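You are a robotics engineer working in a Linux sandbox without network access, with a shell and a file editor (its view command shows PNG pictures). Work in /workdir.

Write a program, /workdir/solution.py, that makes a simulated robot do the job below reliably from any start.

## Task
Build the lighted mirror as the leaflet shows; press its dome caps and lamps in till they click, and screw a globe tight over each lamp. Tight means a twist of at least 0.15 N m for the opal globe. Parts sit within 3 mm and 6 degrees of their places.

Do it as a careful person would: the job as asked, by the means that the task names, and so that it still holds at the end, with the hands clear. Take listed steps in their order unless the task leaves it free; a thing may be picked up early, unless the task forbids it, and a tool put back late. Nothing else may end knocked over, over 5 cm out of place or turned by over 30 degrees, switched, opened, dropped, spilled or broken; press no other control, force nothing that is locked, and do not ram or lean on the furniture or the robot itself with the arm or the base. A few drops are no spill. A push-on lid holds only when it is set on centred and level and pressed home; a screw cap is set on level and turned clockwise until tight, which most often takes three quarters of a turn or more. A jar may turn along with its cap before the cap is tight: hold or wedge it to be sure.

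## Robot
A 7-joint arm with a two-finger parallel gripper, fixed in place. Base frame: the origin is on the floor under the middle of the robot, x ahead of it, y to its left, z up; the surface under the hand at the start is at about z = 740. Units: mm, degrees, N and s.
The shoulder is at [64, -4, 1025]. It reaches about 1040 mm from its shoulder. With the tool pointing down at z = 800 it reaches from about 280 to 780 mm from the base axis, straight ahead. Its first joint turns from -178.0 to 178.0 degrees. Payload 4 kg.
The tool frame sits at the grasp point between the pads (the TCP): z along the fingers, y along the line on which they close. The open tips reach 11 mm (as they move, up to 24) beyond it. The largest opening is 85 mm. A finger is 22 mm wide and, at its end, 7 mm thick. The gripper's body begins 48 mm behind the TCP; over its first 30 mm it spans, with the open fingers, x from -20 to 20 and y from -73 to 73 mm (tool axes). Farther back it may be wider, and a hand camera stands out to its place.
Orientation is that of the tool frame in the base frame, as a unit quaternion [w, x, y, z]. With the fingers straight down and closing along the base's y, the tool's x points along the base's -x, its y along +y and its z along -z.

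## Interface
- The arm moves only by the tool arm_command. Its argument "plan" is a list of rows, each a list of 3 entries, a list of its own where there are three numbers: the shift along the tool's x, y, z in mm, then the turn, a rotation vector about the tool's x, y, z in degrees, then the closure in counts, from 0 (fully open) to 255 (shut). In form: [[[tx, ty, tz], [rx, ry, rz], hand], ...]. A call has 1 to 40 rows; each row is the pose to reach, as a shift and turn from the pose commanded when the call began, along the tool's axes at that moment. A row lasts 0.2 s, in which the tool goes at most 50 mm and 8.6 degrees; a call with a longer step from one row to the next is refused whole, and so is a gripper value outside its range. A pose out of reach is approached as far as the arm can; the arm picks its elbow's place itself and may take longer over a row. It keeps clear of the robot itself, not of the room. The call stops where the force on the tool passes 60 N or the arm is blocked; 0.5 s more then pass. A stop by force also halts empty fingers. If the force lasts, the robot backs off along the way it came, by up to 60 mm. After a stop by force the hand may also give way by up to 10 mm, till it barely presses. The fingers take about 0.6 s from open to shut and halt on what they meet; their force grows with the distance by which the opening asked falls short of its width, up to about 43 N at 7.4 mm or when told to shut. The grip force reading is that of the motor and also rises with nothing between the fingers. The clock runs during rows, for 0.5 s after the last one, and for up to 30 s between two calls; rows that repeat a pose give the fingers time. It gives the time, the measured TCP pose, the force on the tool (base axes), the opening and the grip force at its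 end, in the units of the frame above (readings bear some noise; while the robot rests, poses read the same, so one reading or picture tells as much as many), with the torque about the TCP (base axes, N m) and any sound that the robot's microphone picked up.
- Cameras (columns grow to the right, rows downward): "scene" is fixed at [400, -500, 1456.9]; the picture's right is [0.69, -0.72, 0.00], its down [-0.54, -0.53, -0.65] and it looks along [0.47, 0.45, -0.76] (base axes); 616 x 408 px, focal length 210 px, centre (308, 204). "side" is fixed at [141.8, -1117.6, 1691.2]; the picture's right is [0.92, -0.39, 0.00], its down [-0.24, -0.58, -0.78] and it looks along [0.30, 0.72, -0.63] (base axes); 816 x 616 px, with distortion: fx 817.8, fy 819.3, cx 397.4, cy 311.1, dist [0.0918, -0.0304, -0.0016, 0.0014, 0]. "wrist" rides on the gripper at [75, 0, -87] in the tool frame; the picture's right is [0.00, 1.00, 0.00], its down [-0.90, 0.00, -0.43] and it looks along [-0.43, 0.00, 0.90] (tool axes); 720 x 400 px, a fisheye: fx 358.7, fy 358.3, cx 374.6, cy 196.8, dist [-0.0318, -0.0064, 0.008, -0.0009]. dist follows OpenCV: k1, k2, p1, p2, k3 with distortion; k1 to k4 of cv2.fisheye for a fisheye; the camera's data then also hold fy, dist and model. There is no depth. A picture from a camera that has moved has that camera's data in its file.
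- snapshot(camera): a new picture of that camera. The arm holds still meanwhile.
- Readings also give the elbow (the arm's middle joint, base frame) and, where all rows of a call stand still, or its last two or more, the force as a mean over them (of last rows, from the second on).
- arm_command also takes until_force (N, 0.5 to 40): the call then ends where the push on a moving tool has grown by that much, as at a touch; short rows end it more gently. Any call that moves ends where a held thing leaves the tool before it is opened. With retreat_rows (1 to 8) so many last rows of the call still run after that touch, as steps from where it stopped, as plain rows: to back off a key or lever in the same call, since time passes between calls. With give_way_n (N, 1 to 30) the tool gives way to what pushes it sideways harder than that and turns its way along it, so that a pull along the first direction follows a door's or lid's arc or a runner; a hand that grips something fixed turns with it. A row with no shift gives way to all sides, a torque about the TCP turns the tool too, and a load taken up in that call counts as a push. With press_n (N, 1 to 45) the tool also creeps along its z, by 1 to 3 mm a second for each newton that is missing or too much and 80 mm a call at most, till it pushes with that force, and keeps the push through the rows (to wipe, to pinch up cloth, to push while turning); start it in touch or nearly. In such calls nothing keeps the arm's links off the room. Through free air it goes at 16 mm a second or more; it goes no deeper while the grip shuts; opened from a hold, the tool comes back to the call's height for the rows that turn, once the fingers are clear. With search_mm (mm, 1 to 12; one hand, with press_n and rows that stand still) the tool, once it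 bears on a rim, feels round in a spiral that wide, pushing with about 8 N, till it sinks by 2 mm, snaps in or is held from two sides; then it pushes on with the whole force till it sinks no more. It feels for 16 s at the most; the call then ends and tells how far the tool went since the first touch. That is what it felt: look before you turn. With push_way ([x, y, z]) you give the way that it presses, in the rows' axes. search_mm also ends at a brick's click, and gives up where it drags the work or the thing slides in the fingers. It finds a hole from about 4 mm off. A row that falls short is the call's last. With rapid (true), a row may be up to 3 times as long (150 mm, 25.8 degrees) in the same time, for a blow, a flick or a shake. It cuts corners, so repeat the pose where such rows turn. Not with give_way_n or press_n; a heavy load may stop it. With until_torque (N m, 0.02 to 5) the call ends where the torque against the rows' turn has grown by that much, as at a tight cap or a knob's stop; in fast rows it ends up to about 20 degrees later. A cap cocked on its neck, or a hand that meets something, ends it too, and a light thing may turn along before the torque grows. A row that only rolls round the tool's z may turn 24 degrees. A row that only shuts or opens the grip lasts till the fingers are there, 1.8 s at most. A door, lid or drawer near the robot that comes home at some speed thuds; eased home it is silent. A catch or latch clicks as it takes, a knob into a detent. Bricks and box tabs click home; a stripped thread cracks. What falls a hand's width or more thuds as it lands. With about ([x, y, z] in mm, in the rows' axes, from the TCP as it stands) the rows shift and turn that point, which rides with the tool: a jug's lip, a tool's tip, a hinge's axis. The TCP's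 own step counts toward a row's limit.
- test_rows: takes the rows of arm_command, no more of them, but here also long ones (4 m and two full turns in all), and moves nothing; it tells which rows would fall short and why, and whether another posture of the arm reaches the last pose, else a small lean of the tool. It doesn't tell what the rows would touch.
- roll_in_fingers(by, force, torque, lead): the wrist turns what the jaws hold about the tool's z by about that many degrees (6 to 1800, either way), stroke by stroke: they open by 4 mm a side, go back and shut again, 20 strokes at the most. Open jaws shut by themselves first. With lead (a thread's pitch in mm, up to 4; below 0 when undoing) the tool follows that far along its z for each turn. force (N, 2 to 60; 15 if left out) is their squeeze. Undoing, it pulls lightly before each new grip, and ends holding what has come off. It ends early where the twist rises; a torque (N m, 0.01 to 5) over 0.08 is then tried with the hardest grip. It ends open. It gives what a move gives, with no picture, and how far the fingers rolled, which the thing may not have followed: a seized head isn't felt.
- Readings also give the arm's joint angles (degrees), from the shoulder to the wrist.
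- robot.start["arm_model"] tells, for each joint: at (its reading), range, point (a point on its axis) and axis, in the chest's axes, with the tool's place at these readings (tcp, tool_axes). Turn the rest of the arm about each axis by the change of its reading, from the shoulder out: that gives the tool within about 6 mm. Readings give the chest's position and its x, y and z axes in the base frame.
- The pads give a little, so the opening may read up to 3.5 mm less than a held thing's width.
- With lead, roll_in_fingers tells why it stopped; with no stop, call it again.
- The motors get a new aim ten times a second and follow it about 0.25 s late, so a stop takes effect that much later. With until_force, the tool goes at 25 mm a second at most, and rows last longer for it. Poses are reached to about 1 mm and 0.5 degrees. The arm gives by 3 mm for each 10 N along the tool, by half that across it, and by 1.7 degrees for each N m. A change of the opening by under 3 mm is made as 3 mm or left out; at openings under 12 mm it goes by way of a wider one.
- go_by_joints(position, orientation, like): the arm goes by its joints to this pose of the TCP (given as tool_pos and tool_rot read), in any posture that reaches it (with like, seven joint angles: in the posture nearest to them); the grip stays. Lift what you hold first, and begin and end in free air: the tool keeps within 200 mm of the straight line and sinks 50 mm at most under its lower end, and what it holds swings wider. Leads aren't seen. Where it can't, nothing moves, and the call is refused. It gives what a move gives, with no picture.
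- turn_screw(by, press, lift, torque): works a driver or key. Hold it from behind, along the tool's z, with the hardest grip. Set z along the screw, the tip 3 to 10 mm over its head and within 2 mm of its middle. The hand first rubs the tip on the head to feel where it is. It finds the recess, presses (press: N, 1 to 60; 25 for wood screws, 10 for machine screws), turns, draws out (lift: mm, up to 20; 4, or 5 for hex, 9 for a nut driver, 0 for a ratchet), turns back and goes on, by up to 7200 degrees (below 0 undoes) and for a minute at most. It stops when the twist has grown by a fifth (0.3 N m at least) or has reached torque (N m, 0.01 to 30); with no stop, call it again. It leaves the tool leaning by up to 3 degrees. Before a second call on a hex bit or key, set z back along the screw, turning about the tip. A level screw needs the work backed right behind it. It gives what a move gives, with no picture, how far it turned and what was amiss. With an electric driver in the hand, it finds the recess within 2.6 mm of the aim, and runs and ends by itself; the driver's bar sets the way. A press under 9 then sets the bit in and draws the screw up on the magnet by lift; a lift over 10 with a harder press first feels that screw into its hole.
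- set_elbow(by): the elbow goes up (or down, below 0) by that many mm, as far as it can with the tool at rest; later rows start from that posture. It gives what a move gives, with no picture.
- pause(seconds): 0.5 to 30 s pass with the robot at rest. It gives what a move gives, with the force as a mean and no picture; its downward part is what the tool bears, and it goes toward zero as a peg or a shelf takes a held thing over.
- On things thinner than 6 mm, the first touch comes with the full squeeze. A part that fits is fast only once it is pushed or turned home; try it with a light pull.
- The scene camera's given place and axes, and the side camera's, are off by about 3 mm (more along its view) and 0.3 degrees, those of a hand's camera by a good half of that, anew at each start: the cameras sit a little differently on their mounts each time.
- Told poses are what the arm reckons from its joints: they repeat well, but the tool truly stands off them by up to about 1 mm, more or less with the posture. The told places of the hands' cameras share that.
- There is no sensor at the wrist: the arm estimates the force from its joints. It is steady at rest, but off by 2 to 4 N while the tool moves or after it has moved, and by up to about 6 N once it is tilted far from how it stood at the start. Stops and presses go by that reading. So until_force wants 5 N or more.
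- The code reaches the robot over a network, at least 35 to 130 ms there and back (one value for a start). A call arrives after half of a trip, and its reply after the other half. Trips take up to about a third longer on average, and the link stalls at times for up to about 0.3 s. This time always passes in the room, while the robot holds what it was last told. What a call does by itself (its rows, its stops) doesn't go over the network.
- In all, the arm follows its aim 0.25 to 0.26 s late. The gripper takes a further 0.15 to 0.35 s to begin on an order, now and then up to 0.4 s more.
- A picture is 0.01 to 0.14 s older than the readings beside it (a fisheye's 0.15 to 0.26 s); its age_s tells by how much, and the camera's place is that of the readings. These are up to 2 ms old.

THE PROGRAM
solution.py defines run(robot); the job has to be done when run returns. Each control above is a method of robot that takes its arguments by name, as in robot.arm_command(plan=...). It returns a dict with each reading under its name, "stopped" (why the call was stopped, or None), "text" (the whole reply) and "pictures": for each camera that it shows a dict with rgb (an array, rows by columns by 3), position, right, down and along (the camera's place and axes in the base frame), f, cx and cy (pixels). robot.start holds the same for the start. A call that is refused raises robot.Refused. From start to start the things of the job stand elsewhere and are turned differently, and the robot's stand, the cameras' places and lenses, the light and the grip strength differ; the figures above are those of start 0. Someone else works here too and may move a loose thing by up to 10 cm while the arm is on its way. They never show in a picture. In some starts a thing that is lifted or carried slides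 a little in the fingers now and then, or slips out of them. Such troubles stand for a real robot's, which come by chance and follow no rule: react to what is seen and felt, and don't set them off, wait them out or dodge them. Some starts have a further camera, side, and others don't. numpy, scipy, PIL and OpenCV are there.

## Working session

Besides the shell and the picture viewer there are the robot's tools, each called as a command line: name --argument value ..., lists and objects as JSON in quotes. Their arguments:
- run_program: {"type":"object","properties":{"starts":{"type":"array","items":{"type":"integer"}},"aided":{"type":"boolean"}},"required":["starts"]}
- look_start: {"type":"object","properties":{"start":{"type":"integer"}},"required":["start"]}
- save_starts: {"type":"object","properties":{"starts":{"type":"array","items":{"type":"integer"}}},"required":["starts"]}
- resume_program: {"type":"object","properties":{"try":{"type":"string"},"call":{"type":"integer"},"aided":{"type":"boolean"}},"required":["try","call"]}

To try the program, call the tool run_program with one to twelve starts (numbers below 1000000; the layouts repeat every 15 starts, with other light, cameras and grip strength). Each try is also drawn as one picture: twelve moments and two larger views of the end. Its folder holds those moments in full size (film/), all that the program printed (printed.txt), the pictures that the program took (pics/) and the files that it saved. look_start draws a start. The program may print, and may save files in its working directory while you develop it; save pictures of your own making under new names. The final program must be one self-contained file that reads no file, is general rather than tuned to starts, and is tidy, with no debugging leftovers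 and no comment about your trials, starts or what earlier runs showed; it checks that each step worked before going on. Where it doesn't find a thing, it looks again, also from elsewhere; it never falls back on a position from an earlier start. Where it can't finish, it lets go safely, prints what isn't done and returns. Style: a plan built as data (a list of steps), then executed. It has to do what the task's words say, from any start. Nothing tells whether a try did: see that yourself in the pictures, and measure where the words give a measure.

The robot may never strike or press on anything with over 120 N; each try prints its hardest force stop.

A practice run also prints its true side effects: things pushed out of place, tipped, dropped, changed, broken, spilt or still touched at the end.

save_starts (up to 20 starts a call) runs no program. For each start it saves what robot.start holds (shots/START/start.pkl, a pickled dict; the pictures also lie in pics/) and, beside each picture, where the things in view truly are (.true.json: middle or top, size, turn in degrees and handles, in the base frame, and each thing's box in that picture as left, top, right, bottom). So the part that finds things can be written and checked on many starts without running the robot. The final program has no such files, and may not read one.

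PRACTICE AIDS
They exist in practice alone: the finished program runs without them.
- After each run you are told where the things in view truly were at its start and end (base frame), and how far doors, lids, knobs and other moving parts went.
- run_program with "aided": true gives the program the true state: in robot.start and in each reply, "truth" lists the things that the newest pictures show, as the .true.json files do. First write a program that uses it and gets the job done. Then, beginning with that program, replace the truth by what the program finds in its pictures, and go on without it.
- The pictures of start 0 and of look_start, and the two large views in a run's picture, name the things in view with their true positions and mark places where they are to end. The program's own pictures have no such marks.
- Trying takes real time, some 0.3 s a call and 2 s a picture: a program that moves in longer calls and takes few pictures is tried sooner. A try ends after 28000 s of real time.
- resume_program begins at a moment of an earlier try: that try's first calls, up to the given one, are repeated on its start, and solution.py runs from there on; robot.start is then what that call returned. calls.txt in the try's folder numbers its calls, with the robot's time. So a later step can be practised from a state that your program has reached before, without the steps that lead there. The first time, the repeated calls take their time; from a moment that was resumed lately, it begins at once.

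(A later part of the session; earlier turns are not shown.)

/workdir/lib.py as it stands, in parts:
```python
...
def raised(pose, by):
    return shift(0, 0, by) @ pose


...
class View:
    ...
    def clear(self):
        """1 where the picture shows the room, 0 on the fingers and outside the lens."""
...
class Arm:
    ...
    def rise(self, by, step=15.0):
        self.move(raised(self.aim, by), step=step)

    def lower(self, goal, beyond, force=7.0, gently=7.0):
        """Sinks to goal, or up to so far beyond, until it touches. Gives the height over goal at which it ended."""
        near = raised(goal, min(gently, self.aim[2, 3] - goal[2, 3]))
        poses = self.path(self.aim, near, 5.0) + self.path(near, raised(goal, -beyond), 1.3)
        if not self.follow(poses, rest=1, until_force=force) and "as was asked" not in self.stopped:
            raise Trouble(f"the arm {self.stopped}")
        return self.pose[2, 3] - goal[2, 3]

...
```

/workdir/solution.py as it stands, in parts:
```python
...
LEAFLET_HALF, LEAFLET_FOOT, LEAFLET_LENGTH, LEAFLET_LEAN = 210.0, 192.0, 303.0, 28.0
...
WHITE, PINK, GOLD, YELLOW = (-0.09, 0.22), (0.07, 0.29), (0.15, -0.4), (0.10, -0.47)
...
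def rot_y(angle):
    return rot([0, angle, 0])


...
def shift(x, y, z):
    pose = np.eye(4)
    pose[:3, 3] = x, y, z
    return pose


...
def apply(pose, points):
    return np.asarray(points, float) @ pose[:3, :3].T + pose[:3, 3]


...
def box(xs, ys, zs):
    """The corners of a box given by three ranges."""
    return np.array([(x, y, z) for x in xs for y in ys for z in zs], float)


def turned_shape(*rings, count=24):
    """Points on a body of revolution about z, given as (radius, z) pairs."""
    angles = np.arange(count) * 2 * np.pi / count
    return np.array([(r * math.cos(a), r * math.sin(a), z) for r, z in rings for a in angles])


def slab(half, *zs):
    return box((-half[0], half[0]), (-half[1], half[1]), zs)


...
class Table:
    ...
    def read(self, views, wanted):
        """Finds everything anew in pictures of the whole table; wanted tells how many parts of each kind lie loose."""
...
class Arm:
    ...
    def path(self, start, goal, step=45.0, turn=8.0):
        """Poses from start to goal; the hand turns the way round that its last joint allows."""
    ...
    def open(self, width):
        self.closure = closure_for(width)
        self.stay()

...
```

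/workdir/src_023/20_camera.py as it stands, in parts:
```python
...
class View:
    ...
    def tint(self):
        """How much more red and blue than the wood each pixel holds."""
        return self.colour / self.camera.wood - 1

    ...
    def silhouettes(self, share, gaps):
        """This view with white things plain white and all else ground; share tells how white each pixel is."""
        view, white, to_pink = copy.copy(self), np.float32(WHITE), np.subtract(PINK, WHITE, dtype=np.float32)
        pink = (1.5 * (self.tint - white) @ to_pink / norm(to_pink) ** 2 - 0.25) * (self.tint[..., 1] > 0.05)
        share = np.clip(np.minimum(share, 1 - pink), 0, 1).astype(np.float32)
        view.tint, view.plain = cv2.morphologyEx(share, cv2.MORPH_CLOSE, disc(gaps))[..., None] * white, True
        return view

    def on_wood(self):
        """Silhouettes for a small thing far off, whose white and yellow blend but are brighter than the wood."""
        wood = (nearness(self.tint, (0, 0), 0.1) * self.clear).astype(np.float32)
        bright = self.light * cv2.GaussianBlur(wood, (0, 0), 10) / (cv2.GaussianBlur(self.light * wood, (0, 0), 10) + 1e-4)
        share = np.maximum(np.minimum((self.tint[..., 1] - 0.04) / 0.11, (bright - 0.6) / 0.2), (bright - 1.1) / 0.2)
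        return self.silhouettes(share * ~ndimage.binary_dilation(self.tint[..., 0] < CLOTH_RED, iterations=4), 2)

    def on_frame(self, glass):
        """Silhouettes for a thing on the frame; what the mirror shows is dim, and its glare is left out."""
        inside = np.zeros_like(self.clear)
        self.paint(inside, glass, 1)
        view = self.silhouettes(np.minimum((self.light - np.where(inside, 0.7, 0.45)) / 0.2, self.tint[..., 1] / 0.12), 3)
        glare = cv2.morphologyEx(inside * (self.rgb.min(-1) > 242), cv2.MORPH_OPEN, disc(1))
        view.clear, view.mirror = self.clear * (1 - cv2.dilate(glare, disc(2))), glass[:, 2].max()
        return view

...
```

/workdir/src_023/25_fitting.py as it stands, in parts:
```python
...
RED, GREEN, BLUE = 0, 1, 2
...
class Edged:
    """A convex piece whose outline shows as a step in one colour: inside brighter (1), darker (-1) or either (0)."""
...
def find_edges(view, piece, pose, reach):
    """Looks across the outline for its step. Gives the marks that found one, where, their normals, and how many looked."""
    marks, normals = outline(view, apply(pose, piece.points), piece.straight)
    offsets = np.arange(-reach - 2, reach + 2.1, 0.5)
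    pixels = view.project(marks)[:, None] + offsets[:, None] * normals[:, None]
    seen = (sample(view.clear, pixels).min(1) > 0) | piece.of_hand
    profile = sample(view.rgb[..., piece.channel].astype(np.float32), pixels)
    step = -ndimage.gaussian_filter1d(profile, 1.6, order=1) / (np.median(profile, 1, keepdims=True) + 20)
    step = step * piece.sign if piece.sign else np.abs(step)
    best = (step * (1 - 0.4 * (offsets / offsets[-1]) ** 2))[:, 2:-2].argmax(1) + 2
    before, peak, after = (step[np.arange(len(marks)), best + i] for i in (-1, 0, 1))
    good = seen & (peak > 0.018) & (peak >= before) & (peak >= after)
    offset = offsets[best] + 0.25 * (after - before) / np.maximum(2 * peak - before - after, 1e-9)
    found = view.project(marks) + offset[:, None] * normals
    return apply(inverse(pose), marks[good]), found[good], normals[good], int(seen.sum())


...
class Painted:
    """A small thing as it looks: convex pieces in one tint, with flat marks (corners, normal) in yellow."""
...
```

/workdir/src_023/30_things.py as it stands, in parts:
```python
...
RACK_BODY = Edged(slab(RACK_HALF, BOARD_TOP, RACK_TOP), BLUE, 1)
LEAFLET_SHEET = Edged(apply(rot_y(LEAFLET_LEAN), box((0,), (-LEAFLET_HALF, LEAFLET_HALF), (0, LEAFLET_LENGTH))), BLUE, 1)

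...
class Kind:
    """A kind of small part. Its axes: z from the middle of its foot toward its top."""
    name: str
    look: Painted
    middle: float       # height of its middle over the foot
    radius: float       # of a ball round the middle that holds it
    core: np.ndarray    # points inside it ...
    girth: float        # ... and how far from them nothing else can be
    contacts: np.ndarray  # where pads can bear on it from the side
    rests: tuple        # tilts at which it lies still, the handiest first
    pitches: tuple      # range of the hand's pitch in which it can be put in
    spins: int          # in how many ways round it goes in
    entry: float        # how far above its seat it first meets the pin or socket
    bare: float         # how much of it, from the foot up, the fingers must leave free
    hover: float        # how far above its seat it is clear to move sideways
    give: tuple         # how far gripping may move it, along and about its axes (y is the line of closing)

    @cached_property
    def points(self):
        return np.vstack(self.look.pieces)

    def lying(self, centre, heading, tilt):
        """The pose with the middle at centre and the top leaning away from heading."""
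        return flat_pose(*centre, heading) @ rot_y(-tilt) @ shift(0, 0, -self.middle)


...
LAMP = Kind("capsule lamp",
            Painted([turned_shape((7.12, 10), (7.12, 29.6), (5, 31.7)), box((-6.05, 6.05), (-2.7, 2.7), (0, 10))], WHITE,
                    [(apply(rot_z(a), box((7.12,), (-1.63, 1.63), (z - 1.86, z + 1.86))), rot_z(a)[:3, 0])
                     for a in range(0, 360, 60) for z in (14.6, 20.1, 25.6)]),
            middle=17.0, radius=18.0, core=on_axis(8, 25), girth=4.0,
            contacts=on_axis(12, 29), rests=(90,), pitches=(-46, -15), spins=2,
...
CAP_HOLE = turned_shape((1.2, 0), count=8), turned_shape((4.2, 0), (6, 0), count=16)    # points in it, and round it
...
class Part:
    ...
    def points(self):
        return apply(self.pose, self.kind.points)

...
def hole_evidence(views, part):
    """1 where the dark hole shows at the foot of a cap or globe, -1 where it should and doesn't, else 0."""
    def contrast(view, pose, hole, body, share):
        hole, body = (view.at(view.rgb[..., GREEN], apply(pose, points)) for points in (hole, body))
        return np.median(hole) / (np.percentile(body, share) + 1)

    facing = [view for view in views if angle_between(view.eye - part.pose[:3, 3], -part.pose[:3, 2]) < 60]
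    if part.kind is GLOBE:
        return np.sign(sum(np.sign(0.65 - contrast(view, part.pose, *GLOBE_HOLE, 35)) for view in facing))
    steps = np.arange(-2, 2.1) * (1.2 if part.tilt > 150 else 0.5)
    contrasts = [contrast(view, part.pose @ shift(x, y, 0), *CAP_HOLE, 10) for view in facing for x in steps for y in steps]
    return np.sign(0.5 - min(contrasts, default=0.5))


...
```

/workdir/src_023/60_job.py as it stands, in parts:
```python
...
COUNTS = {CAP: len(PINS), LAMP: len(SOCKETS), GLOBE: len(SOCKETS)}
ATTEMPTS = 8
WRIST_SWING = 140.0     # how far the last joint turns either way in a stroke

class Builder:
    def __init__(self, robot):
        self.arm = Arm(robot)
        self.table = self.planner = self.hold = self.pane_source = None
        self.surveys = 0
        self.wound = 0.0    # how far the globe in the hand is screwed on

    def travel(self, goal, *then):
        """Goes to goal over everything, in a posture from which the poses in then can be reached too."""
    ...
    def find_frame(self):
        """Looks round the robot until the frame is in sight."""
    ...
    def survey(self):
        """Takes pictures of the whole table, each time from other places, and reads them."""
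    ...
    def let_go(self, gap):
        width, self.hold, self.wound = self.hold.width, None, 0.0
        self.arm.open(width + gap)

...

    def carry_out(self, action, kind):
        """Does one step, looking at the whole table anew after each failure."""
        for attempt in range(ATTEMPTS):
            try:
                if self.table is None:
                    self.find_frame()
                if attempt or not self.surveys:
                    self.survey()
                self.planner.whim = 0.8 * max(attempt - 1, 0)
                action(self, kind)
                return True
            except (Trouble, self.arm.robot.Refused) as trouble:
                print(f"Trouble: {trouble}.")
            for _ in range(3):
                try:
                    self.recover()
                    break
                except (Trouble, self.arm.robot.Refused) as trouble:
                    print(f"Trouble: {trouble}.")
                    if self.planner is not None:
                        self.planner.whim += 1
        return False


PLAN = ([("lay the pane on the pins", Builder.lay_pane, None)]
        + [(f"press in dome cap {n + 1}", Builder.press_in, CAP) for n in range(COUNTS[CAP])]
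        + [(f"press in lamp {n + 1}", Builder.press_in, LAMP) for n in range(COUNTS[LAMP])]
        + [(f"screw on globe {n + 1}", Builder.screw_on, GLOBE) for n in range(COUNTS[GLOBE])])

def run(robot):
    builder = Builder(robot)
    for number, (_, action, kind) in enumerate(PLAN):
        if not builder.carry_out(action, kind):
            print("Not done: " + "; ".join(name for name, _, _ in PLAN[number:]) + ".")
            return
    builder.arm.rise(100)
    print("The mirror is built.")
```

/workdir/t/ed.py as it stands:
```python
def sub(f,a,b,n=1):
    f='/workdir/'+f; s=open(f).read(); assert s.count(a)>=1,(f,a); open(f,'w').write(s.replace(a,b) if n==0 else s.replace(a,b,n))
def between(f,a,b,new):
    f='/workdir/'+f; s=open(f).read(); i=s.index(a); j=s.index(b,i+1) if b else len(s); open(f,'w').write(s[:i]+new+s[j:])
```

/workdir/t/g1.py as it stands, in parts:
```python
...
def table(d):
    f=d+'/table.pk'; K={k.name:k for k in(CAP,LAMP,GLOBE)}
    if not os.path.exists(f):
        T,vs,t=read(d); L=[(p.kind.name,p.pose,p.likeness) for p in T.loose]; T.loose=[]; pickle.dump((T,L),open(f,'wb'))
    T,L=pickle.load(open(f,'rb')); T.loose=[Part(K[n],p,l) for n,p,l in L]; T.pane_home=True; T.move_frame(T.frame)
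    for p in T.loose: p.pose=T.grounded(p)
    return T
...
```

```bash
cd /workdir; python3 - <<'P'
import sys; sys.path.insert(0,'t')
from ed import *
sub('src/20_camera.py',"""        bright = self.light * cv2.GaussianBlur(wood, (0, 0), 10) / (cv2.GaussianBlur(self.light * wood, (0, 0), 10) + 1e-4)
""","""        weight, light = (cv2.GaussianBlur(layer, (0, 0), 10) for layer in (wood, self.light * wood))
        bright = self.light * weight / (light + 1e-4)
""")
sub('src/20_camera.py',"""        view = self.silhouettes(np.minimum((self.light - np.where(inside, 0.7, 0.45)) / 0.2, self.tint[..., 1] / 0.12), 3)
""","""        bright = (self.light - np.where(inside, 0.7, 0.45)) / 0.2
        view = self.silhouettes(np.minimum(bright, self.tint[..., 1] / 0.12), 3)
""")
sub('src/25_fitting.py','"""Looks across the outline for its step. Gives the marks that found one, where, their normals, and how many looked."""','"""Looks across the outline for its step. Gives the marks that found it, where, their normals, how many looked."""')
sub('src/30_things.py',"""LEAFLET_SHEET = Edged(apply(rot_y(LEAFLET_LEAN), box((0,), (-LEAFLET_HALF, LEAFLET_HALF), (0, LEAFLET_LENGTH))), BLUE, 1)""","""LEAFLET_SHEET = Edged(apply(rot_y(LEAFLET_LEAN), slab((0, LEAFLET_HALF), 0, LEAFLET_LENGTH)), BLUE, 1)""")
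sub('src/30_things.py',"""            Painted([turned_shape((7.12, 10), (7.12, 29.6), (5, 31.7)), box((-6.05, 6.05), (-2.7, 2.7), (0, 10))], WHITE,""","""            Painted([turned_shape((7.12, 10), (7.12, 29.6), (5, 31.7)), slab((6.05, 2.7), 0, 10)], WHITE,""")
sub('src/30_things.py',"""    contrasts = [contrast(view, part.pose @ shift(x, y, 0), *CAP_HOLE, 10) for view in facing for x in steps for y in steps]
""","""    contrasts = [contrast(view, part.pose @ shift(x, y, 0), *CAP_HOLE, 10)
                 for view in facing for x in steps for y in steps]
""")
sub('src/30_things.py',"""    name: str
    look: Painted
    middle: float       # height of its middle over the foot
    radius: float       # of a ball round the middle that holds it
    core: np.ndarray    # points inside it ...
    girth: float        # ... and how far from them nothing else can be
    contacts: np.ndarray  # where pads can bear on it from the side
    rests: tuple        # tilts at which it lies still, the handiest first
    pitches: tuple      # range of the hand's pitch in which it can be put in
    spins: int          # in how many ways round it goes in
    entry: float        # how far above its seat it first meets the pin or socket
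    bare: float         # how much of it, from the foot up, the fingers must leave free
    hover: float        # how far above its seat it is clear to move sideways
    give: tuple         # how far gripping may move it, along and about its axes (y is the line of closing)
""","""    name: str
    look: Painted
    middle: float           # height of its middle over the foot
    radius: float           # of a ball round the middle that holds it
    core: np.ndarray        # points inside it ...
    girth: float            # ... and how far from them nothing else can be
    contacts: np.ndarray    # where pads can bear on it from the side
    rests: tuple            # tilts at which it lies still, the handiest first
    pitches: tuple          # range of the hand's pitch in which it can be put in
    spins: int              # in how many ways round it goes in
    entry: float            # how far above its seat it first meets the pin or socket
    bare: float             # how much of it, from the foot up, the fingers must leave free
    hover: float            # how far above its seat it is clear to move sideways
    give: tuple             # how far gripping may move it, along and about its axes (y is the line of closing)
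""")
sub('src/60_job.py',"ATTEMPTS = 8\n","ATTEMPTS = 12           # at each step of the plan\n")
P
./mk.sh; awk 'length>120{print FILENAME": "FNR": "length}' solution.py; timeout 100 python3 - <<'P'
import numpy as np, importlib.util,glob,types
old=types.ModuleType('old'); import sys; sys.modules['old']=old
exec('\n\n'.join(open(f).read() for f in sorted(glob.glob('src_023/*.py'))),old.__dict__)
import solution as new
print(np.allclose(np.unique(old.LEAFLET_SHEET.points.round(5),axis=0),np.unique(new.LEAFLET_SHEET.points.round(5)+0,axis=0)), np.allclose(old.LAMP.points,new.LAMP.points))
print(len(open('solution.py').read().splitlines()))
P
grep -n "open(\|pickle\|truth\|import" solution.py
```

```text
True True
2161
5:import copy
6:import itertools
7:import math
8:from dataclasses import dataclass
9:from functools import cached_property, lru_cache
11:import cv2
12:import numpy as np
13:from scipy import ndimage
14:from scipy.optimize import least_squares
15:from scipy.spatial.transform import Rotation
1382:    def open(self, width):
1388:        self.open(width - 11 if width > 20 else 0)
1903:        self.arm.open(width + gap)
2021:        arm.open(self.hold.width + 9)
2112:            arm.open(arm.width + 8)
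```

```bash
cd /workdir; python3 - <<'P'
import sys; sys.path.insert(0,'t')
from ed import *
sub('src/60_job.py',"""        self.wound = 0.0    # how far the globe in the hand is screwed on
""","""        self.wound = 0.0    # how far the globe in the hand is screwed on
        self.failures = Trouble, robot.Refused, ValueError, cv2.error   # the last two where a picture makes no sense
""")
between('src/60_job.py',"    def carry_out(self, action, kind):","PLAN = (",'''    def withdraw(self):
        """Sets down what the hand may still hold, right where it is, and lifts the hand clear."""
        arm = self.arm
        if self.hold is not None:
            arm.lower(raised(arm.aim, self.table.chart.level - arm.aim[2, 3]), 0)
            self.let_go(14)
        arm.rise(100)

    def tried(self, deed, *arguments):
        """Does something and gives whether it worked."""
        try:
            deed(*arguments)
        except self.failures as trouble:
            print(f"Trouble: {trouble}.")
            if self.planner is not None:
                self.planner.whim += 0.8
            return False
        return True

    def attempt(self, action, kind, number):
        """One attempt at a step; after a failure it begins with a new look at the whole table."""
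        if self.table is None:
            self.find_frame()
        if number or not self.surveys:
            self.survey()
        self.planner.whim = 0.8 * max(number - 1, 0)
        action(self, kind)

    def carry_out(self, action, kind):
        """Does one step of the plan and gives whether that worked in the end."""
        for number in range(ATTEMPTS):
            if self.tried(self.attempt, action, kind, number):
                return True
            for _ in range(3):
                if self.tried(self.recover):
                    break
        return False


''')
between('src/60_job.py',"def run(robot):",None,'''def run(robot):
    builder, steps = Builder(robot), list(PLAN)
    while steps and builder.carry_out(*steps[0][1:]):
        steps.pop(0)
    builder.tried(builder.withdraw)
    print("Not done: " + "; ".join(name for name, _, _ in steps) + "." if steps else "The mirror is built.")
''')
P
tail -70 src/60_job.py
```

```text
        arm = self.arm
        if self.wound:
            angle, self.wound = min(self.wound, THREAD_ANGLE) + 360, 0.0
            arm.unscrew(angle)
            arm.grip(self.hold.width)
        if self.hold is None or abs(arm.width - self.hold.width) > 5:
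            self.hold = None
            arm.open(arm.width + 8)
            arm.rise(50)
        elif self.hold.kind is None:
            arm.rise(25)
            self.travel(raised(self.pane_source, 30))
            arm.lower(self.pane_source, 8)
            self.let_go(16)
            arm.rise(50)
        else:
            arm.rise(40)
            self.put_down(to_use=True)

    def withdraw(self):
        """Sets down what the hand may still hold, right where it is, and lifts the hand clear."""
        arm = self.arm
        if self.hold is not None:
            arm.lower(raised(arm.aim, self.table.chart.level - arm.aim[2, 3]), 0)
            self.let_go(14)
        arm.rise(100)

    def tried(self, deed, *arguments):
        """Does something and gives whether it worked."""
        try:
            deed(*arguments)
        except self.failures as trouble:
            print(f"Trouble: {trouble}.")
            if self.planner is not None:
                self.planner.whim += 0.8
            return False
        return True

    def attempt(self, action, kind, number):
        """One attempt at a step; after a failure it begins with a new look at the whole table."""
        if self.table is None:
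            self.find_frame()
        if number or not self.surveys:
            self.survey()
        self.planner.whim = 0.8 * max(number - 1, 0)
        action(self, kind)

    def carry_out(self, action, kind):
        """Does one step of the plan and gives whether that worked in the end."""
        for number in range(ATTEMPTS):
            if self.tried(self.attempt, action, kind, number):
                return True
            for _ in range(3):
                if self.tried(self.recover):
                    break
        return False


PLAN = ([("lay the pane on the pins", Builder.lay_pane, None)]
        + [(f"press in dome cap {n + 1}", Builder.press_in, CAP) for n in range(COUNTS[CAP])]
        + [(f"press in lamp {n + 1}", Builder.press_in, LAMP) for n in range(COUNTS[LAMP])]
        + [(f"screw on globe {n + 1}", Builder.screw_on, GLOBE) for n in range(COUNTS[GLOBE])])


def run(robot):
    builder, steps = Builder(robot), list(PLAN)
    while steps and builder.carry_out(*steps[0][1:]):
        steps.pop(0)
    builder.tried(builder.withdraw)
    print("Not done: " + "; ".join(name for name, _, _ in steps) + "." if steps else "The mirror is built.")
```

```bash
cd /workdir; python3 - <<'P'
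import sys; sys.path.insert(0,'t')
from ed import *
sub('src/60_job.py',"""            if self.planner is not None:
                self.planner.whim += 0.8
            return False
""","""            return False
""")
sub('src/60_job.py',"""                if self.tried(self.recover):
                    break
""","""                if self.tried(self.recover) or self.planner is None:
                    break
                self.planner.whim += 1
""")
P
./mk.sh; awk 'length>120{print FILENAME": "FNR": "length}' solution.py; rm -rf src_024; cp -r src src_024; tail -32 solution.py
```

```text
        """One attempt at a step; after a failure it begins with a new look at the whole table."""
        if self.table is None:
            self.find_frame()
        if number or not self.surveys:
            self.survey()
        self.planner.whim = 0.8 * max(number - 1, 0)
        action(self, kind)

    def carry_out(self, action, kind):
        """Does one step of the plan and gives whether that worked in the end."""
        for number in range(ATTEMPTS):
            if self.tried(self.attempt, action, kind, number):
                return True
            for _ in range(3):
                if self.tried(self.recover) or self.planner is None:
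                    break
                self.planner.whim += 1
        return False


PLAN = ([("lay the pane on the pins", Builder.lay_pane, None)]
        + [(f"press in dome cap {n + 1}", Builder.press_in, CAP) for n in range(COUNTS[CAP])]
        + [(f"press in lamp {n + 1}", Builder.press_in, LAMP) for n in range(COUNTS[LAMP])]
        + [(f"screw on globe {n + 1}", Builder.screw_on, GLOBE) for n in range(COUNTS[GLOBE])])


def run(robot):
    builder, steps = Builder(robot), list(PLAN)
    while steps and builder.carry_out(*steps[0][1:]):
        steps.pop(0)
    builder.tried(builder.withdraw)
    print("Not done: " + "; ".join(name for name, _, _ in steps) + "." if steps else "The mirror is built.")
```

run_program --starts '[200,201,202,203,204,205,206,207,208,209,213]'

```text
start 200: the program ran to its end; ended at 1441 s after 798 calls; force stops 0; side effects: none; picture: runs/024_start200/film.png
truly, at the start (base frame, mm): mirror frame middle [433.0, -444.0, 757.0], turned -134.0 degrees; mirror pane middle [230.0, -612.0, 767.0], turned -135.0 degrees; dome cap middle [120.0, -495.0, 747.0], turned 119.0 degrees; dome cap middle [346.0, -757.0, 747.0], turned 107.0 degrees; dome cap middle [67.0, -675.0, 747.0], turned 2.0 degrees; dome cap middle [-19.0, -594.0, 747.0], turned 109.0 degrees; capsule lamp middle [490.0, -179.0, 751.0], turned 109.0 degrees; capsule lamp middle [780.0, -312.0, 747.0], turned 153.0 degrees; capsule lamp middle [655.0, -330.0, 755.0], turned -20.0 degrees; capsule lamp middle [523.0, -138.0, 747.0], turned 64.0 degrees; capsule lamp middle [484.0, -274.0, 747.0], turned -136.0 degrees; capsule lamp middle [594.0, -53.0, 747.0], turned 92.0 degrees; opal globe middle [685.0, -170.0, 771.0], turned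 -135.0 degrees; opal globe middle [633.0, -223.0, 771.0], turned -135.0 degrees; opal globe middle [596.0, -299.0, 771.0], turned -64.0 degrees; opal globe middle [866.0, -118.0, 761.0], turned -73.0 degrees
truly, at the end (base frame, mm): mirror frame middle [433.0, -442.0, 757.0], turned -134.0 degrees; mirror pane middle [433.0, -443.0, 773.0], turned -134.0 degrees; dome cap middle [532.0, -454.0, 773.0], turned -120.0 degrees; dome cap middle [334.0, -430.0, 773.0], turned 154.0 degrees; dome cap middle [417.0, -344.0, 773.0], turned -133.0 degrees; dome cap middle [449.0, -541.0, 773.0], turned -142.0 degrees; capsule lamp middle [354.0, -525.0, 782.0], turned 46.0 degrees; capsule lamp middle [571.0, -417.0, 782.0], turned 46.0 degrees; capsule lamp middle [512.0, -360.0, 782.0], turned -134.0 degrees; capsule lamp middle [295.0, -468.0, 782.0], turned 45.0 degrees; capsule lamp middle [453.0, -303.0, 782.0], turned 45.0 degrees; capsule lamp middle [413.0, -581.0, 782.0], turned 49.0 degrees; opal globe middle [354.0, -525.0, 789.0], turned -83.0 degrees; opal globe middle [413.0, -581.0, 789.0], turned -99.0 degrees; opal globe middle [453.0, -303.0, 789.0], turned 20.0 degrees; opal globe middle [512.0, -360.0, 789.0], turned -2.0 degrees
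Trouble: the capsule lamp did not click.
The mirror is built.

start 201: the program ran to its end; ended at 1534 s after 882 calls; force stops 0; side effects: none; picture: runs/024_start201/film.png
truly, at the start (base frame, mm): mirror frame middle [595.0, -60.0, 757.0], turned -92.0 degrees; mirror pane middle [595.0, -320.0, 767.0], turned -90.0 degrees; dome cap middle [438.0, -353.0, 747.0], turned 148.0 degrees; dome cap middle [612.0, -423.0, 755.0], turned -104.0 degrees; dome cap middle [547.0, -490.0, 747.0], turned 116.0 degrees; dome cap middle [711.0, -494.0, 747.0], turned 74.0 degrees; capsule lamp middle [442.0, 284.0, 747.0], turned -5.0 degrees; capsule lamp middle [538.0, 115.0, 751.0], turned -90.0 degrees; capsule lamp middle [537.0, 389.0, 747.0], turned 7.0 degrees; capsule lamp middle [463.0, 155.0, 747.0], turned -50.0 degrees; capsule lamp middle [692.0, 373.0, 747.0], turned -133.0 degrees; capsule lamp middle [501.0, 302.0, 755.0], turned 5.0 degrees; opal globe middle [605.0, 314.0, 771.0], turned -90.0 degrees; opal globe middle [605.0, 240.0, 771.0], turned -90.0 degrees; opal globe middle [375.0, 79.0, 763.0], turned 59.0 degrees; opal globe middle [595.0, 432.0, 763.0], turned 101.0 degrees
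truly, at the end (base frame, mm): mirror frame middle [596.0, -60.0, 757.0], turned -92.0 degrees; mirror pane middle [595.0, -60.0, 773.0], turned -92.0 degrees; dome cap middle [678.0, -3.0, 773.0], turned 146.0 degrees; dome cap middle [674.0, -123.0, 773.0], turned -16.0 degrees; dome cap middle [518.0, 2.0, 773.0], turned -110.0 degrees; dome cap middle [514.0, -118.0, 773.0], turned 162.0 degrees; capsule lamp middle [599.0, 54.0, 782.0], turned 89.0 degrees; capsule lamp middle [592.0, -174.0, 782.0], turned -91.0 degrees; capsule lamp middle [674.0, -177.0, 782.0], turned 88.0 degrees; capsule lamp middle [681.0, 51.0, 782.0], turned -91.0 degrees; capsule lamp middle [517.0, 56.0, 782.0], turned 89.0 degrees; capsule lamp middle [510.0, -172.0, 782.0], turned 88.0 degrees; opal globe middle [681.0, 51.0, 789.0], turned 33.0 degrees; opal globe middle [674.0, -177.0, 789.0], turned -27.0 degrees; opal globe middle [510.0, -172.0, 789.0], turned -88.0 degrees; opal globe middle [599.0, 54.0, 789.0], turned 177.0 degrees
Trouble: the capsule lamp is not where it was.
Trouble: the capsule lamp is not where it was.
Trouble: what the hand held has slipped out.
The mirror is built.

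start 202: the program ran to its end; ended at 1530 s after 838 calls; force stops 0; side effects: none; picture: runs/024_start202/film.png
truly, at the start (base frame, mm): mirror frame middle [569.0, -103.0, 757.0], turned -90.0 degrees; mirror pane middle [609.0, -372.0, 767.0], turned -89.0 degrees; dome cap middle [467.0, -372.0, 747.0], turned 13.0 degrees; dome cap middle [613.0, -475.0, 755.0], turned 128.0 degrees; dome cap middle [443.0, -564.0, 747.0], turned -26.0 degrees; dome cap middle [738.0, -450.0, 747.0], turned 159.0 degrees; capsule lamp middle [691.0, 221.0, 755.0], turned 180.0 degrees; capsule lamp middle [443.0, 183.0, 747.0], turned -129.0 degrees; capsule lamp middle [755.0, 233.0, 747.0], turned -97.0 degrees; capsule lamp middle [501.0, 341.0, 747.0], turned 46.0 degrees; capsule lamp middle [756.0, 165.0, 747.0], turned 151.0 degrees; capsule lamp middle [653.0, 209.0, 755.0], turned 22.0 degrees; opal globe middle [605.0, 264.0, 771.0], turned -90.0 degrees; opal globe middle [605.0, 190.0, 771.0], turned -90.0 degrees; opal globe middle [347.0, 156.0, 763.0], turned 77.0 degrees; opal globe middle [699.0, 296.0, 771.0], turned -173.0 degrees
truly, at the end (base frame, mm): mirror frame middle [567.0, -103.0, 757.0], turned -90.0 degrees; mirror pane middle [568.0, -103.0, 773.0], turned -90.0 degrees; dome cap middle [487.0, -163.0, 773.0], turned 5.0 degrees; dome cap middle [647.0, -163.0, 773.0], turned -143.0 degrees; dome cap middle [647.0, -43.0, 773.0], turned 64.0 degrees; dome cap middle [487.0, -43.0, 773.0], turned 99.0 degrees; capsule lamp middle [650.0, 11.0, 782.0], turned 90.0 degrees; capsule lamp middle [649.0, -217.0, 782.0], turned 90.0 degrees; capsule lamp middle [568.0, 11.0, 782.0], turned 92.0 degrees; capsule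 lamp middle [485.0, -217.0, 782.0], turned 90.0 degrees; capsule lamp middle [567.0, -217.0, 782.0], turned 89.0 degrees; capsule lamp middle [486.0, 11.0, 782.0], turned -90.0 degrees; opal globe middle [650.0, 11.0, 789.0], turned -8.0 degrees; opal globe middle [567.0, -217.0, 789.0], turned 5.0 degrees; opal globe middle [485.0, -217.0, 789.0], turned 172.0 degrees; opal globe middle [486.0, 11.0, 789.0], turned -61.0 degrees
Trouble: something is in the way.
The mirror is built.

start 203: the program ran to its end; ended at 1473 s after 835 calls; force stops 0; side effects: none; picture: runs/024_start203/film.png
truly, at the start (base frame, mm): mirror frame middle [600.0, 45.0, 757.0], turned -90.0 degrees; mirror pane middle [596.0, -224.0, 767.0], turned -90.0 degrees; dome cap middle [403.0, -234.0, 747.0], turned 171.0 degrees; dome cap middle [421.0, -118.0, 747.0], turned 40.0 degrees; dome cap middle [502.0, -352.0, 755.0], turned 108.0 degrees; dome cap middle [394.0, -395.0, 747.0], turned -156.0 degrees; capsule lamp middle [473.0, 240.0, 747.0], turned 70.0 degrees; capsule lamp middle [614.0, 524.0, 747.0], turned -179.0 degrees; capsule lamp middle [676.0, 237.0, 755.0], turned 118.0 degrees; capsule lamp middle [466.0, 287.0, 747.0], turned 134.0 degrees; capsule lamp middle [488.0, 386.0, 755.0], turned -47.0 degrees; capsule lamp middle [433.0, 453.0, 747.0], turned 69.0 degrees; opal globe middle [605.0, 414.0, 771.0], turned -90.0 degrees; opal globe middle [605.0, 340.0, 771.0], turned -90.0 degrees; opal globe middle [708.0, 329.0, 771.0], turned -7.0 degrees; opal globe middle [774.0, 409.0, 763.0], turned -136.0 degrees
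truly, at the end (base frame, mm): mirror frame middle [599.0, 45.0, 757.0], turned -90.0 degrees; mirror pane middle [599.0, 45.0, 773.0], turned -90.0 degrees; dome cap middle [519.0, 105.0, 773.0], turned -100.0 degrees; dome cap middle [520.0, -15.0, 773.0], turned 130.0 degrees; dome cap middle [679.0, 105.0, 773.0], turned 93.0 degrees; dome cap middle [680.0, -15.0, 773.0], turned -156.0 degrees; capsule lamp middle [517.0, 159.0, 782.0], turned -90.0 degrees; capsule lamp middle [600.0, -69.0, 782.0], turned 91.0 degrees; capsule lamp middle [681.0, 159.0, 782.0], turned -89.0 degrees; capsule lamp middle [599.0, 159.0, 782.0], turned 89.0 degrees; capsule lamp middle [518.0, -69.0, 782.0], turned 89.0 degrees; capsule lamp middle [682.0, -69.0, 782.0], turned 90.0 degrees; opal globe middle [681.0, 159.0, 789.0], turned -10.0 degrees; opal globe middle [682.0, -69.0, 789.0], turned -10.0 degrees; opal globe middle [599.0, 159.0, 789.0], turned 117.0 degrees; opal globe middle [517.0, 159.0, 789.0], turned -72.0 degrees
Trouble: the opal globe is not where it was.
The mirror is built.

start 204: the program ran to its end; ended at 1284 s after 723 calls; force stops 0; side effects: none; picture: runs/024_start204/film.png
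truly, at the start (base frame, mm): mirror frame middle [600.0, 45.0, 757.0], turned -90.0 degrees; mirror pane middle [607.0, -250.0, 767.0], turned -90.0 degrees; dome cap middle [423.0, -92.0, 747.0], turned 117.0 degrees; dome cap middle [470.0, -420.0, 747.0], turned -106.0 degrees; dome cap middle [412.0, -356.0, 747.0], turned 97.0 degrees; dome cap middle [391.0, -137.0, 747.0], turned 170.0 degrees; capsule lamp middle [588.0, 291.0, 755.0], turned 104.0 degrees; capsule lamp middle [547.0, 366.0, 755.0], turned -89.0 degrees; capsule lamp middle [507.0, 230.0, 755.0], turned 73.0 degrees; capsule lamp middle [455.0, 71.0, 747.0], turned -100.0 degrees; capsule lamp middle [461.0, 393.0, 747.0], turned 95.0 degrees; capsule lamp middle [777.0, 374.0, 747.0], turned -85.0 degrees; opal globe middle [605.0, 414.0, 771.0], turned -90.0 degrees; opal globe middle [605.0, 340.0, 771.0], turned -90.0 degrees; opal globe middle [332.0, 408.0, 763.0], turned 55.0 degrees; opal globe middle [719.0, 513.0, 763.0], turned 111.0 degrees
truly, at the end (base frame, mm): mirror frame middle [600.0, 46.0, 757.0], turned -90.0 degrees; mirror pane middle [601.0, 46.0, 773.0], turned -90.0 degrees; dome cap middle [520.0, 105.0, 773.0], turned -152.0 degrees; dome cap middle [680.0, 106.0, 773.0], turned -135.0 degrees; dome cap middle [681.0, -14.0, 773.0], turned 99.0 degrees; dome cap middle [521.0, -15.0, 773.0], turned -101.0 degrees; capsule lamp middle [601.0, -68.0, 782.0], turned 89.0 degrees; capsule lamp middle [682.0, 160.0, 782.0], turned 89.0 degrees; capsule lamp middle [600.0, 160.0, 782.0], turned -90.0 degrees; capsule lamp middle [519.0, -69.0, 782.0], turned 90.0 degrees; capsule lamp middle [683.0, -68.0, 782.0], turned 91.0 degrees; capsule lamp middle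 [518.0, 159.0, 782.0], turned -91.0 degrees; opal globe middle [519.0, -69.0, 789.0], turned -132.0 degrees; opal globe middle [601.0, -68.0, 789.0], turned -25.0 degrees; opal globe middle [683.0, -68.0, 789.0], turned 164.0 degrees; opal globe middle [518.0, 159.0, 789.0], turned -169.0 degrees
The mirror is built.

start 205: the program ran to its end; ended at 1672 s after 945 calls; force stops 0; side effects: none; picture: runs/024_start205/film.png
truly, at the start (base frame, mm): mirror frame middle [600.0, -5.0, 757.0], turned -90.0 degrees; mirror pane middle [595.0, -270.0, 767.0], turned -90.0 degrees; dome cap middle [806.0, -308.0, 747.0], turned -100.0 degrees; dome cap middle [450.0, -472.0, 747.0], turned 51.0 degrees; dome cap middle [426.0, -142.0, 747.0], turned -32.0 degrees; dome cap middle [458.0, -423.0, 747.0], turned -159.0 degrees; capsule lamp middle [553.0, 279.0, 755.0], turned -22.0 degrees; capsule lamp middle [588.0, 267.0, 755.0], turned -93.0 degrees; capsule lamp middle [445.0, 395.0, 747.0], turned 45.0 degrees; capsule lamp middle [457.0, 369.0, 747.0], turned -22.0 degrees; capsule lamp middle [458.0, 58.0, 747.0], turned 83.0 degrees; capsule lamp middle [463.0, 289.0, 747.0], turned 97.0 degrees; opal globe middle [605.0, 364.0, 771.0], turned -90.0 degrees; opal globe middle [605.0, 290.0, 771.0], turned -90.0 degrees; opal globe middle [870.0, 221.0, 763.0], turned 142.0 degrees; opal globe middle [837.0, 362.0, 763.0], turned -116.0 degrees
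truly, at the end (base frame, mm): mirror frame middle [600.0, -5.0, 757.0], turned -90.0 degrees; mirror pane middle [599.0, -5.0, 773.0], turned -90.0 degrees; dome cap middle [520.0, -65.0, 773.0], turned -145.0 degrees; dome cap middle [680.0, -65.0, 773.0], turned 54.0 degrees; dome cap middle [520.0, 55.0, 773.0], turned 58.0 degrees; dome cap middle [680.0, 55.0, 773.0], turned -145.0 degrees; capsule lamp middle [518.0, -119.0, 782.0], turned 90.0 degrees; capsule lamp middle [599.0, 109.0, 782.0], turned 90.0 degrees; capsule lamp middle [682.0, -119.0, 782.0], turned 90.0 degrees; capsule lamp middle [600.0, -119.0, 782.0], turned -90.0 degrees; capsule lamp middle [517.0, 109.0, 782.0], turned 90.0 degrees; capsule lamp middle [681.0, 109.0, 782.0], turned -91.0 degrees; opal globe middle [682.0, -119.0, 789.0], turned -24.0 degrees; opal globe middle [681.0, 109.0, 789.0], turned 8.0 degrees; opal globe middle [517.0, 109.0, 789.0], turned -3.0 degrees; opal globe middle [518.0, -119.0, 789.0], turned -96.0 degrees
Trouble: the capsule lamp did not click.
Trouble: the arm stopped in row 3: the held thing left the tool; the commanded pose is now the measured one.
The mirror is built.

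start 206: the program ran to its end; ended at 1416 s after 781 calls; force stops 0; side effects: none; picture: runs/024_start206/film.png
truly, at the start (base frame, mm): mirror frame middle [569.0, 41.0, 757.0], turned -88.0 degrees; mirror pane middle [595.0, -220.0, 767.0], turned -90.0 degrees; dome cap middle [727.0, -137.0, 747.0], turned -135.0 degrees; dome cap middle [578.0, -395.0, 747.0], turned -145.0 degrees; dome cap middle [405.0, -160.0, 747.0], turned -139.0 degrees; dome cap middle [821.0, -280.0, 747.0], turned -57.0 degrees; capsule lamp middle [656.0, 228.0, 755.0], turned 47.0 degrees; capsule lamp middle [597.0, 229.0, 755.0], turned -142.0 degrees; capsule lamp middle [477.0, 466.0, 747.0], turned 119.0 degrees; capsule lamp middle [586.0, 290.0, 755.0], turned 88.0 degrees; capsule lamp middle [460.0, 393.0, 747.0], turned 66.0 degrees; capsule lamp middle [725.0, 232.0, 747.0], turned -9.0 degrees; opal globe middle [605.0, 414.0, 771.0], turned -90.0 degrees; opal globe middle [605.0, 340.0, 771.0], turned -90.0 degrees; opal globe middle [844.0, 328.0, 763.0], turned -154.0 degrees; opal globe middle [531.0, 521.0, 763.0], turned -108.0 degrees
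truly, at the end (base frame, mm): mirror frame middle [568.0, 42.0, 757.0], turned -88.0 degrees; mirror pane middle [568.0, 41.0, 773.0], turned -88.0 degrees; dome cap middle [486.0, 99.0, 773.0], turned -44.0 degrees; dome cap middle [650.0, -16.0, 773.0], turned 170.0 degrees; dome cap middle [646.0, 104.0, 773.0], turned -48.0 degrees; dome cap middle [490.0, -21.0, 773.0], turned -115.0 degrees; capsule lamp middle [646.0, 158.0, 782.0], turned -90.0 degrees; capsule lamp middle [654.0, -69.0, 782.0], turned 91.0 degrees; capsule lamp middle [490.0, -75.0, 782.0], turned 91.0 degrees; capsule lamp middle [564.0, 156.0, 782.0], turned 91.0 degrees; capsule lamp middle [572.0, -72.0, 782.0], turned 91.0 degrees; capsule lamp middle [483.0, 153.0, 782.0], turned -89.0 degrees; opal globe middle [564.0, 156.0, 789.0], turned 37.0 degrees; opal globe middle [572.0, -72.0, 789.0], turned -9.0 degrees; opal globe middle [483.0, 153.0, 789.0], turned 153.0 degrees; opal globe middle [490.0, -75.0, 789.0], turned 4.0 degrees
Trouble: the capsule lamp is not where it was.
The mirror is built.

start 207: the program ran to its end; ended at 1455 s after 807 calls; force stops 0; side effects: none; picture: runs/024_start207/film.png
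truly, at the start (base frame, mm): mirror frame middle [600.0, 45.0, 757.0], turned -90.0 degrees; mirror pane middle [595.0, -220.0, 767.0], turned -90.0 degrees; dome cap middle [421.0, -209.0, 747.0], turned 144.0 degrees; dome cap middle [644.0, -419.0, 747.0], turned 21.0 degrees; dome cap middle [503.0, -448.0, 747.0], turned 33.0 degrees; dome cap middle [674.0, -381.0, 747.0], turned 42.0 degrees; capsule lamp middle [498.0, 299.0, 755.0], turned 61.0 degrees; capsule lamp middle [690.0, 430.0, 755.0], turned -63.0 degrees; capsule lamp middle [739.0, 328.0, 747.0], turned 69.0 degrees; capsule lamp middle [447.0, 305.0, 747.0], turned 92.0 degrees; capsule lamp middle [456.0, 410.0, 747.0], turned -134.0 degrees; capsule lamp middle [453.0, 122.0, 747.0], turned 126.0 degrees; opal globe middle [605.0, 414.0, 771.0], turned -90.0 degrees; opal globe middle [605.0, 340.0, 771.0], turned -90.0 degrees; opal globe middle [600.0, 240.0, 771.0], turned 52.0 degrees; opal globe middle [362.0, 190.0, 763.0], turned -163.0 degrees
truly, at the end (base frame, mm): mirror frame middle [597.0, 46.0, 757.0], turned -91.0 degrees; mirror pane middle [597.0, 45.0, 773.0], turned -90.0 degrees; dome cap middle [677.0, 105.0, 773.0], turned 160.0 degrees; dome cap middle [516.0, -13.0, 773.0], turned 157.0 degrees; dome cap middle [676.0, -15.0, 773.0], turned 31.0 degrees; dome cap middle [517.0, 107.0, 773.0], turned -138.0 degrees; capsule lamp middle [516.0, 161.0, 782.0], turned 89.0 degrees; capsule lamp middle [514.0, -67.0, 782.0], turned 89.0 degrees; capsule lamp middle [598.0, 160.0, 782.0], turned -91.0 degrees; capsule lamp middle [678.0, -69.0, 782.0], turned 90.0 degrees; capsule lamp middle [680.0, 159.0, 782.0], turned 88.0 degrees; capsule lamp middle [596.0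, -68.0, 782.0], turned 91.0 degrees; opal globe middle [514.0, -67.0, 789.0], turned 25.0 degrees; opal globe middle [596.0, -68.0, 789.0], turned -12.0 degrees; opal globe middle [678.0, -69.0, 789.0], turned 161.0 degrees; opal globe middle [598.0, 160.0, 789.0], turned 22.0 degrees
The mirror is built.

start 208: the program ran to its end; ended at 1767 s after 983 calls; force stops 0; side effects: none; picture: runs/024_start208/film.png
truly, at the start (base frame, mm): mirror frame middle [564.0, -111.0, 757.0], turned -91.0 degrees; mirror pane middle [601.0, -381.0, 767.0], turned -90.0 degrees; dome cap middle [372.0, -413.0, 747.0], turned 22.0 degrees; dome cap middle [633.0, -501.0, 755.0], turned -6.0 degrees; dome cap middle [494.0, -485.0, 755.0], turned 56.0 degrees; dome cap middle [458.0, -411.0, 747.0], turned 0.0 degrees; capsule lamp middle [836.0, 169.0, 747.0], turned -24.0 degrees; capsule lamp middle [676.0, 288.0, 755.0], turned -137.0 degrees; capsule lamp middle [765.0, 293.0, 747.0], turned -153.0 degrees; capsule lamp middle [458.0, 175.0, 747.0], turned -95.0 degrees; capsule lamp middle [673.0, 46.0, 747.0], turned 98.0 degrees; capsule lamp middle [496.0, 173.0, 755.0], turned 16.0 degrees; opal globe middle [605.0, 264.0, 771.0], turned -90.0 degrees; opal globe middle [605.0, 190.0, 771.0], turned -90.0 degrees; opal globe middle [682.0, 141.0, 771.0], turned -81.0 degrees; opal globe middle [585.0, 355.0, 763.0], turned -78.0 degrees
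truly, at the end (base frame, mm): mirror frame middle [561.0, -110.0, 757.0], turned -90.0 degrees; mirror pane middle [560.0, -111.0, 773.0], turned -90.0 degrees; dome cap middle [640.0, -171.0, 773.0], turned -68.0 degrees; dome cap middle [480.0, -170.0, 773.0], turned 81.0 degrees; dome cap middle [481.0, -50.0, 773.0], turned 143.0 degrees; dome cap middle [641.0, -51.0, 773.0], turned 90.0 degrees; capsule lamp middle [479.0, 4.0, 782.0], turned -90.0 degrees; capsule lamp middle [643.0, 3.0, 782.0], turned -91.0 degrees; capsule lamp middle [642.0, -225.0, 782.0], turned 90.0 degrees; capsule lamp middle [560.0, -224.0, 782.0], turned 88.0 degrees; capsule lamp middle [478.0, -224.0, 782.0], turned -90.0 degrees; capsule lamp middle [561.0, 4.0, 782.0], turned 89.0 degrees; opal globe middle [560.0, -224.0, 789.0], turned 5.0 degrees; opal globe middle [642.0, -225.0, 789.0], turned 52.0 degrees; opal globe middle [643.0, 3.0, 789.0], turned 27.0 degrees; opal globe middle [478.0, -224.0, 789.0], turned 0.0 degrees
Trouble: the capsule lamp did not click.
Trouble: the hand has slid off the place.
Trouble: what the hand held has slipped out.
The mirror is built.

start 209: the program ran to its end; ended at 1944 s after 1049 calls; force stops 0; side effects: none; picture: runs/024_start209/film.png
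truly, at the start (base frame, mm): mirror frame middle [597.0, -103.0, 757.0], turned -93.0 degrees; mirror pane middle [595.0, -370.0, 767.0], turned -90.0 degrees; dome cap middle [403.0, -548.0, 747.0], turned -164.0 degrees; dome cap middle [307.0, -416.0, 747.0], turned -89.0 degrees; dome cap middle [533.0, -507.0, 755.0], turned 15.0 degrees; dome cap middle [851.0, -434.0, 747.0], turned -13.0 degrees; capsule lamp middle [492.0, 323.0, 747.0], turned 100.0 degrees; capsule lamp middle [609.0, 367.0, 747.0], turned 47.0 degrees; capsule lamp middle [611.0, 318.0, 747.0], turned -163.0 degrees; capsule lamp middle [454.0, 335.0, 747.0], turned -166.0 degrees; capsule lamp middle [553.0, 345.0, 747.0], turned 119.0 degrees; capsule lamp middle [662.0, 244.0, 755.0], turned 33.0 degrees; opal globe middle [605.0, 264.0, 771.0], turned -90.0 degrees; opal globe middle [605.0, 190.0, 771.0], turned -90.0 degrees; opal globe middle [838.0, 98.0, 761.0], turned 26.0 degrees; opal globe middle [849.0, 165.0, 763.0], turned -30.0 degrees
truly, at the end (base frame, mm): mirror frame middle [594.0, -101.0, 757.0], turned -94.0 degrees; mirror pane middle [595.0, -102.0, 773.0], turned -94.0 degrees; dome cap middle [670.0, -167.0, 773.0], turned -18.0 degrees; dome cap middle [678.0, -47.0, 773.0], turned -92.0 degrees; dome cap middle [519.0, -36.0, 773.0], turned 100.0 degrees; dome cap middle [510.0, -155.0, 773.0], turned -32.0 degrees; capsule lamp middle [521.0, 18.0, 782.0], turned 84.0 degrees; capsule lamp middle [586.0, -215.0, 782.0], turned 82.0 degrees; capsule lamp middle [504.0, -209.0, 782.0], turned 82.0 degrees; capsule lamp middle [684.0, 6.0, 782.0], turned -95.0 degrees; capsule lamp middle [668.0, -221.0, 782.0], turned 84.0 degrees; capsule lamp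 middle [603.0, 12.0, 782.0], turned -93.0 degrees; opal globe middle [668.0, -221.0, 789.0], turned 85.0 degrees; opal globe middle [586.0, -215.0, 789.0], turned 1.0 degrees; opal globe middle [521.0, 18.0, 789.0], turned 14.0 degrees; opal globe middle [504.0, -209.0, 789.0], turned 135.0 degrees
Trouble: the capsule lamp did not click.
Trouble: the capsule lamp did not click.
Trouble: the capsule lamp did not click.
The mirror is built.

start 213: the program ran to its end; ended at 1594 s after 886 calls; force stops 0; side effects: none; picture: runs/024_start213/film.png
truly, at the start (base frame, mm): mirror frame middle [649.0, -152.0, 757.0], turned -85.0 degrees; mirror pane middle [662.0, -422.0, 767.0], turned -92.0 degrees; dome cap middle [747.0, -525.0, 755.0], turned -27.0 degrees; dome cap middle [452.0, -560.0, 747.0], turned 123.0 degrees; dome cap middle [428.0, -295.0, 747.0], turned 71.0 degrees; dome cap middle [548.0, -607.0, 747.0], turned 96.0 degrees; capsule lamp middle [729.0, 188.0, 755.0], turned -88.0 degrees; capsule lamp middle [474.0, 219.0, 747.0], turned -115.0 degrees; capsule lamp middle [548.0, 290.0, 747.0], turned -61.0 degrees; capsule lamp middle [500.0, 109.0, 747.0], turned -141.0 degrees; capsule lamp middle [547.0, 175.0, 755.0], turned -79.0 degrees; capsule lamp middle [510.0, 220.0, 747.0], turned 106.0 degrees; opal globe middle [655.0, 214.0, 771.0], turned -90.0 degrees; opal globe middle [655.0, 140.0, 771.0], turned -90.0 degrees; opal globe middle [387.0, 81.0, 763.0], turned 45.0 degrees; opal globe middle [375.0, -10.0, 763.0], turned -92.0 degrees
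truly, at the end (base frame, mm): mirror frame middle [648.0, -152.0, 757.0], turned -85.0 degrees; mirror pane middle [648.0, -152.0, 773.0], turned -85.0 degrees; dome cap middle [573.0, -218.0, 773.0], turned 144.0 degrees; dome cap middle [732.0, -205.0, 773.0], turned 173.0 degrees; dome cap middle [722.0, -85.0, 773.0], turned 106.0 degrees; dome cap middle [563.0, -98.0, 773.0], turned -168.0 degrees; capsule lamp middle [575.0, -272.0, 782.0], turned 95.0 degrees; capsule lamp middle [657.0, -265.0, 782.0], turned 95.0 degrees; capsule lamp middle [739.0, -259.0, 782.0], turned 96.0 degrees; capsule lamp middle [720.0, -31.0, 782.0], turned -86.0 degrees; capsule lamp middle [557.0, -45.0, 782.0], turned 95.0 degrees; capsule lamp middle [638.0, -38.0, 782.0], turned -86.0 degrees; opal globe middle [657.0, -265.0, 789.0], turned -5.0 degrees; opal globe middle [720.0, -31.0, 789.0], turned -6.0 degrees; opal globe middle [575.0, -272.0, 789.0], turned -143.0 degrees; opal globe middle [557.0, -45.0, 789.0], turned 144.0 degrees
Trouble: what the hand held has slipped out.
Trouble: the capsule lamp did not click.
The mirror is built.
```

```bash
cd /workdir/runs; ls 024_start200 024_start200/film; ls 024_start200/pics | wc -l; sed -n 1,6p 024_start200/calls.txt | cut -c1-400; tail -12 024_start200/calls.txt | cut -c1-400
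```

```text
024_start200:
calls.txt
film
film.png
pics
printed.txt
solution.py

024_start200/film:
00_0s.png
01_67s.png
02_100s.png
03_167s.png
04_235s.png
05_330s.png
06_476s.png
07_654s.png
08_853s.png
09_1058s.png
10_1236s.png
11_1441s.png
284
1 7.5 s go_by_joints
2 8.2 s arm_command
3 8.2 s snapshot
4 10.7 s arm_command
5 10.8 s snapshot
6 13.4 s arm_command
787 1423.0 s arm_command
788 1424.1 s arm_command
789 1425.3 s arm_command
790 1426.0 s arm_command
791 1430.1 s arm_command
792 1432.6 s set_elbow
793 1433.8 s arm_command
794 1434.9 s arm_command
795 1435.8 s arm_command
796 1437.0 s arm_command
797 1438.5 s arm_command
798 1440.9 s arm_command
```

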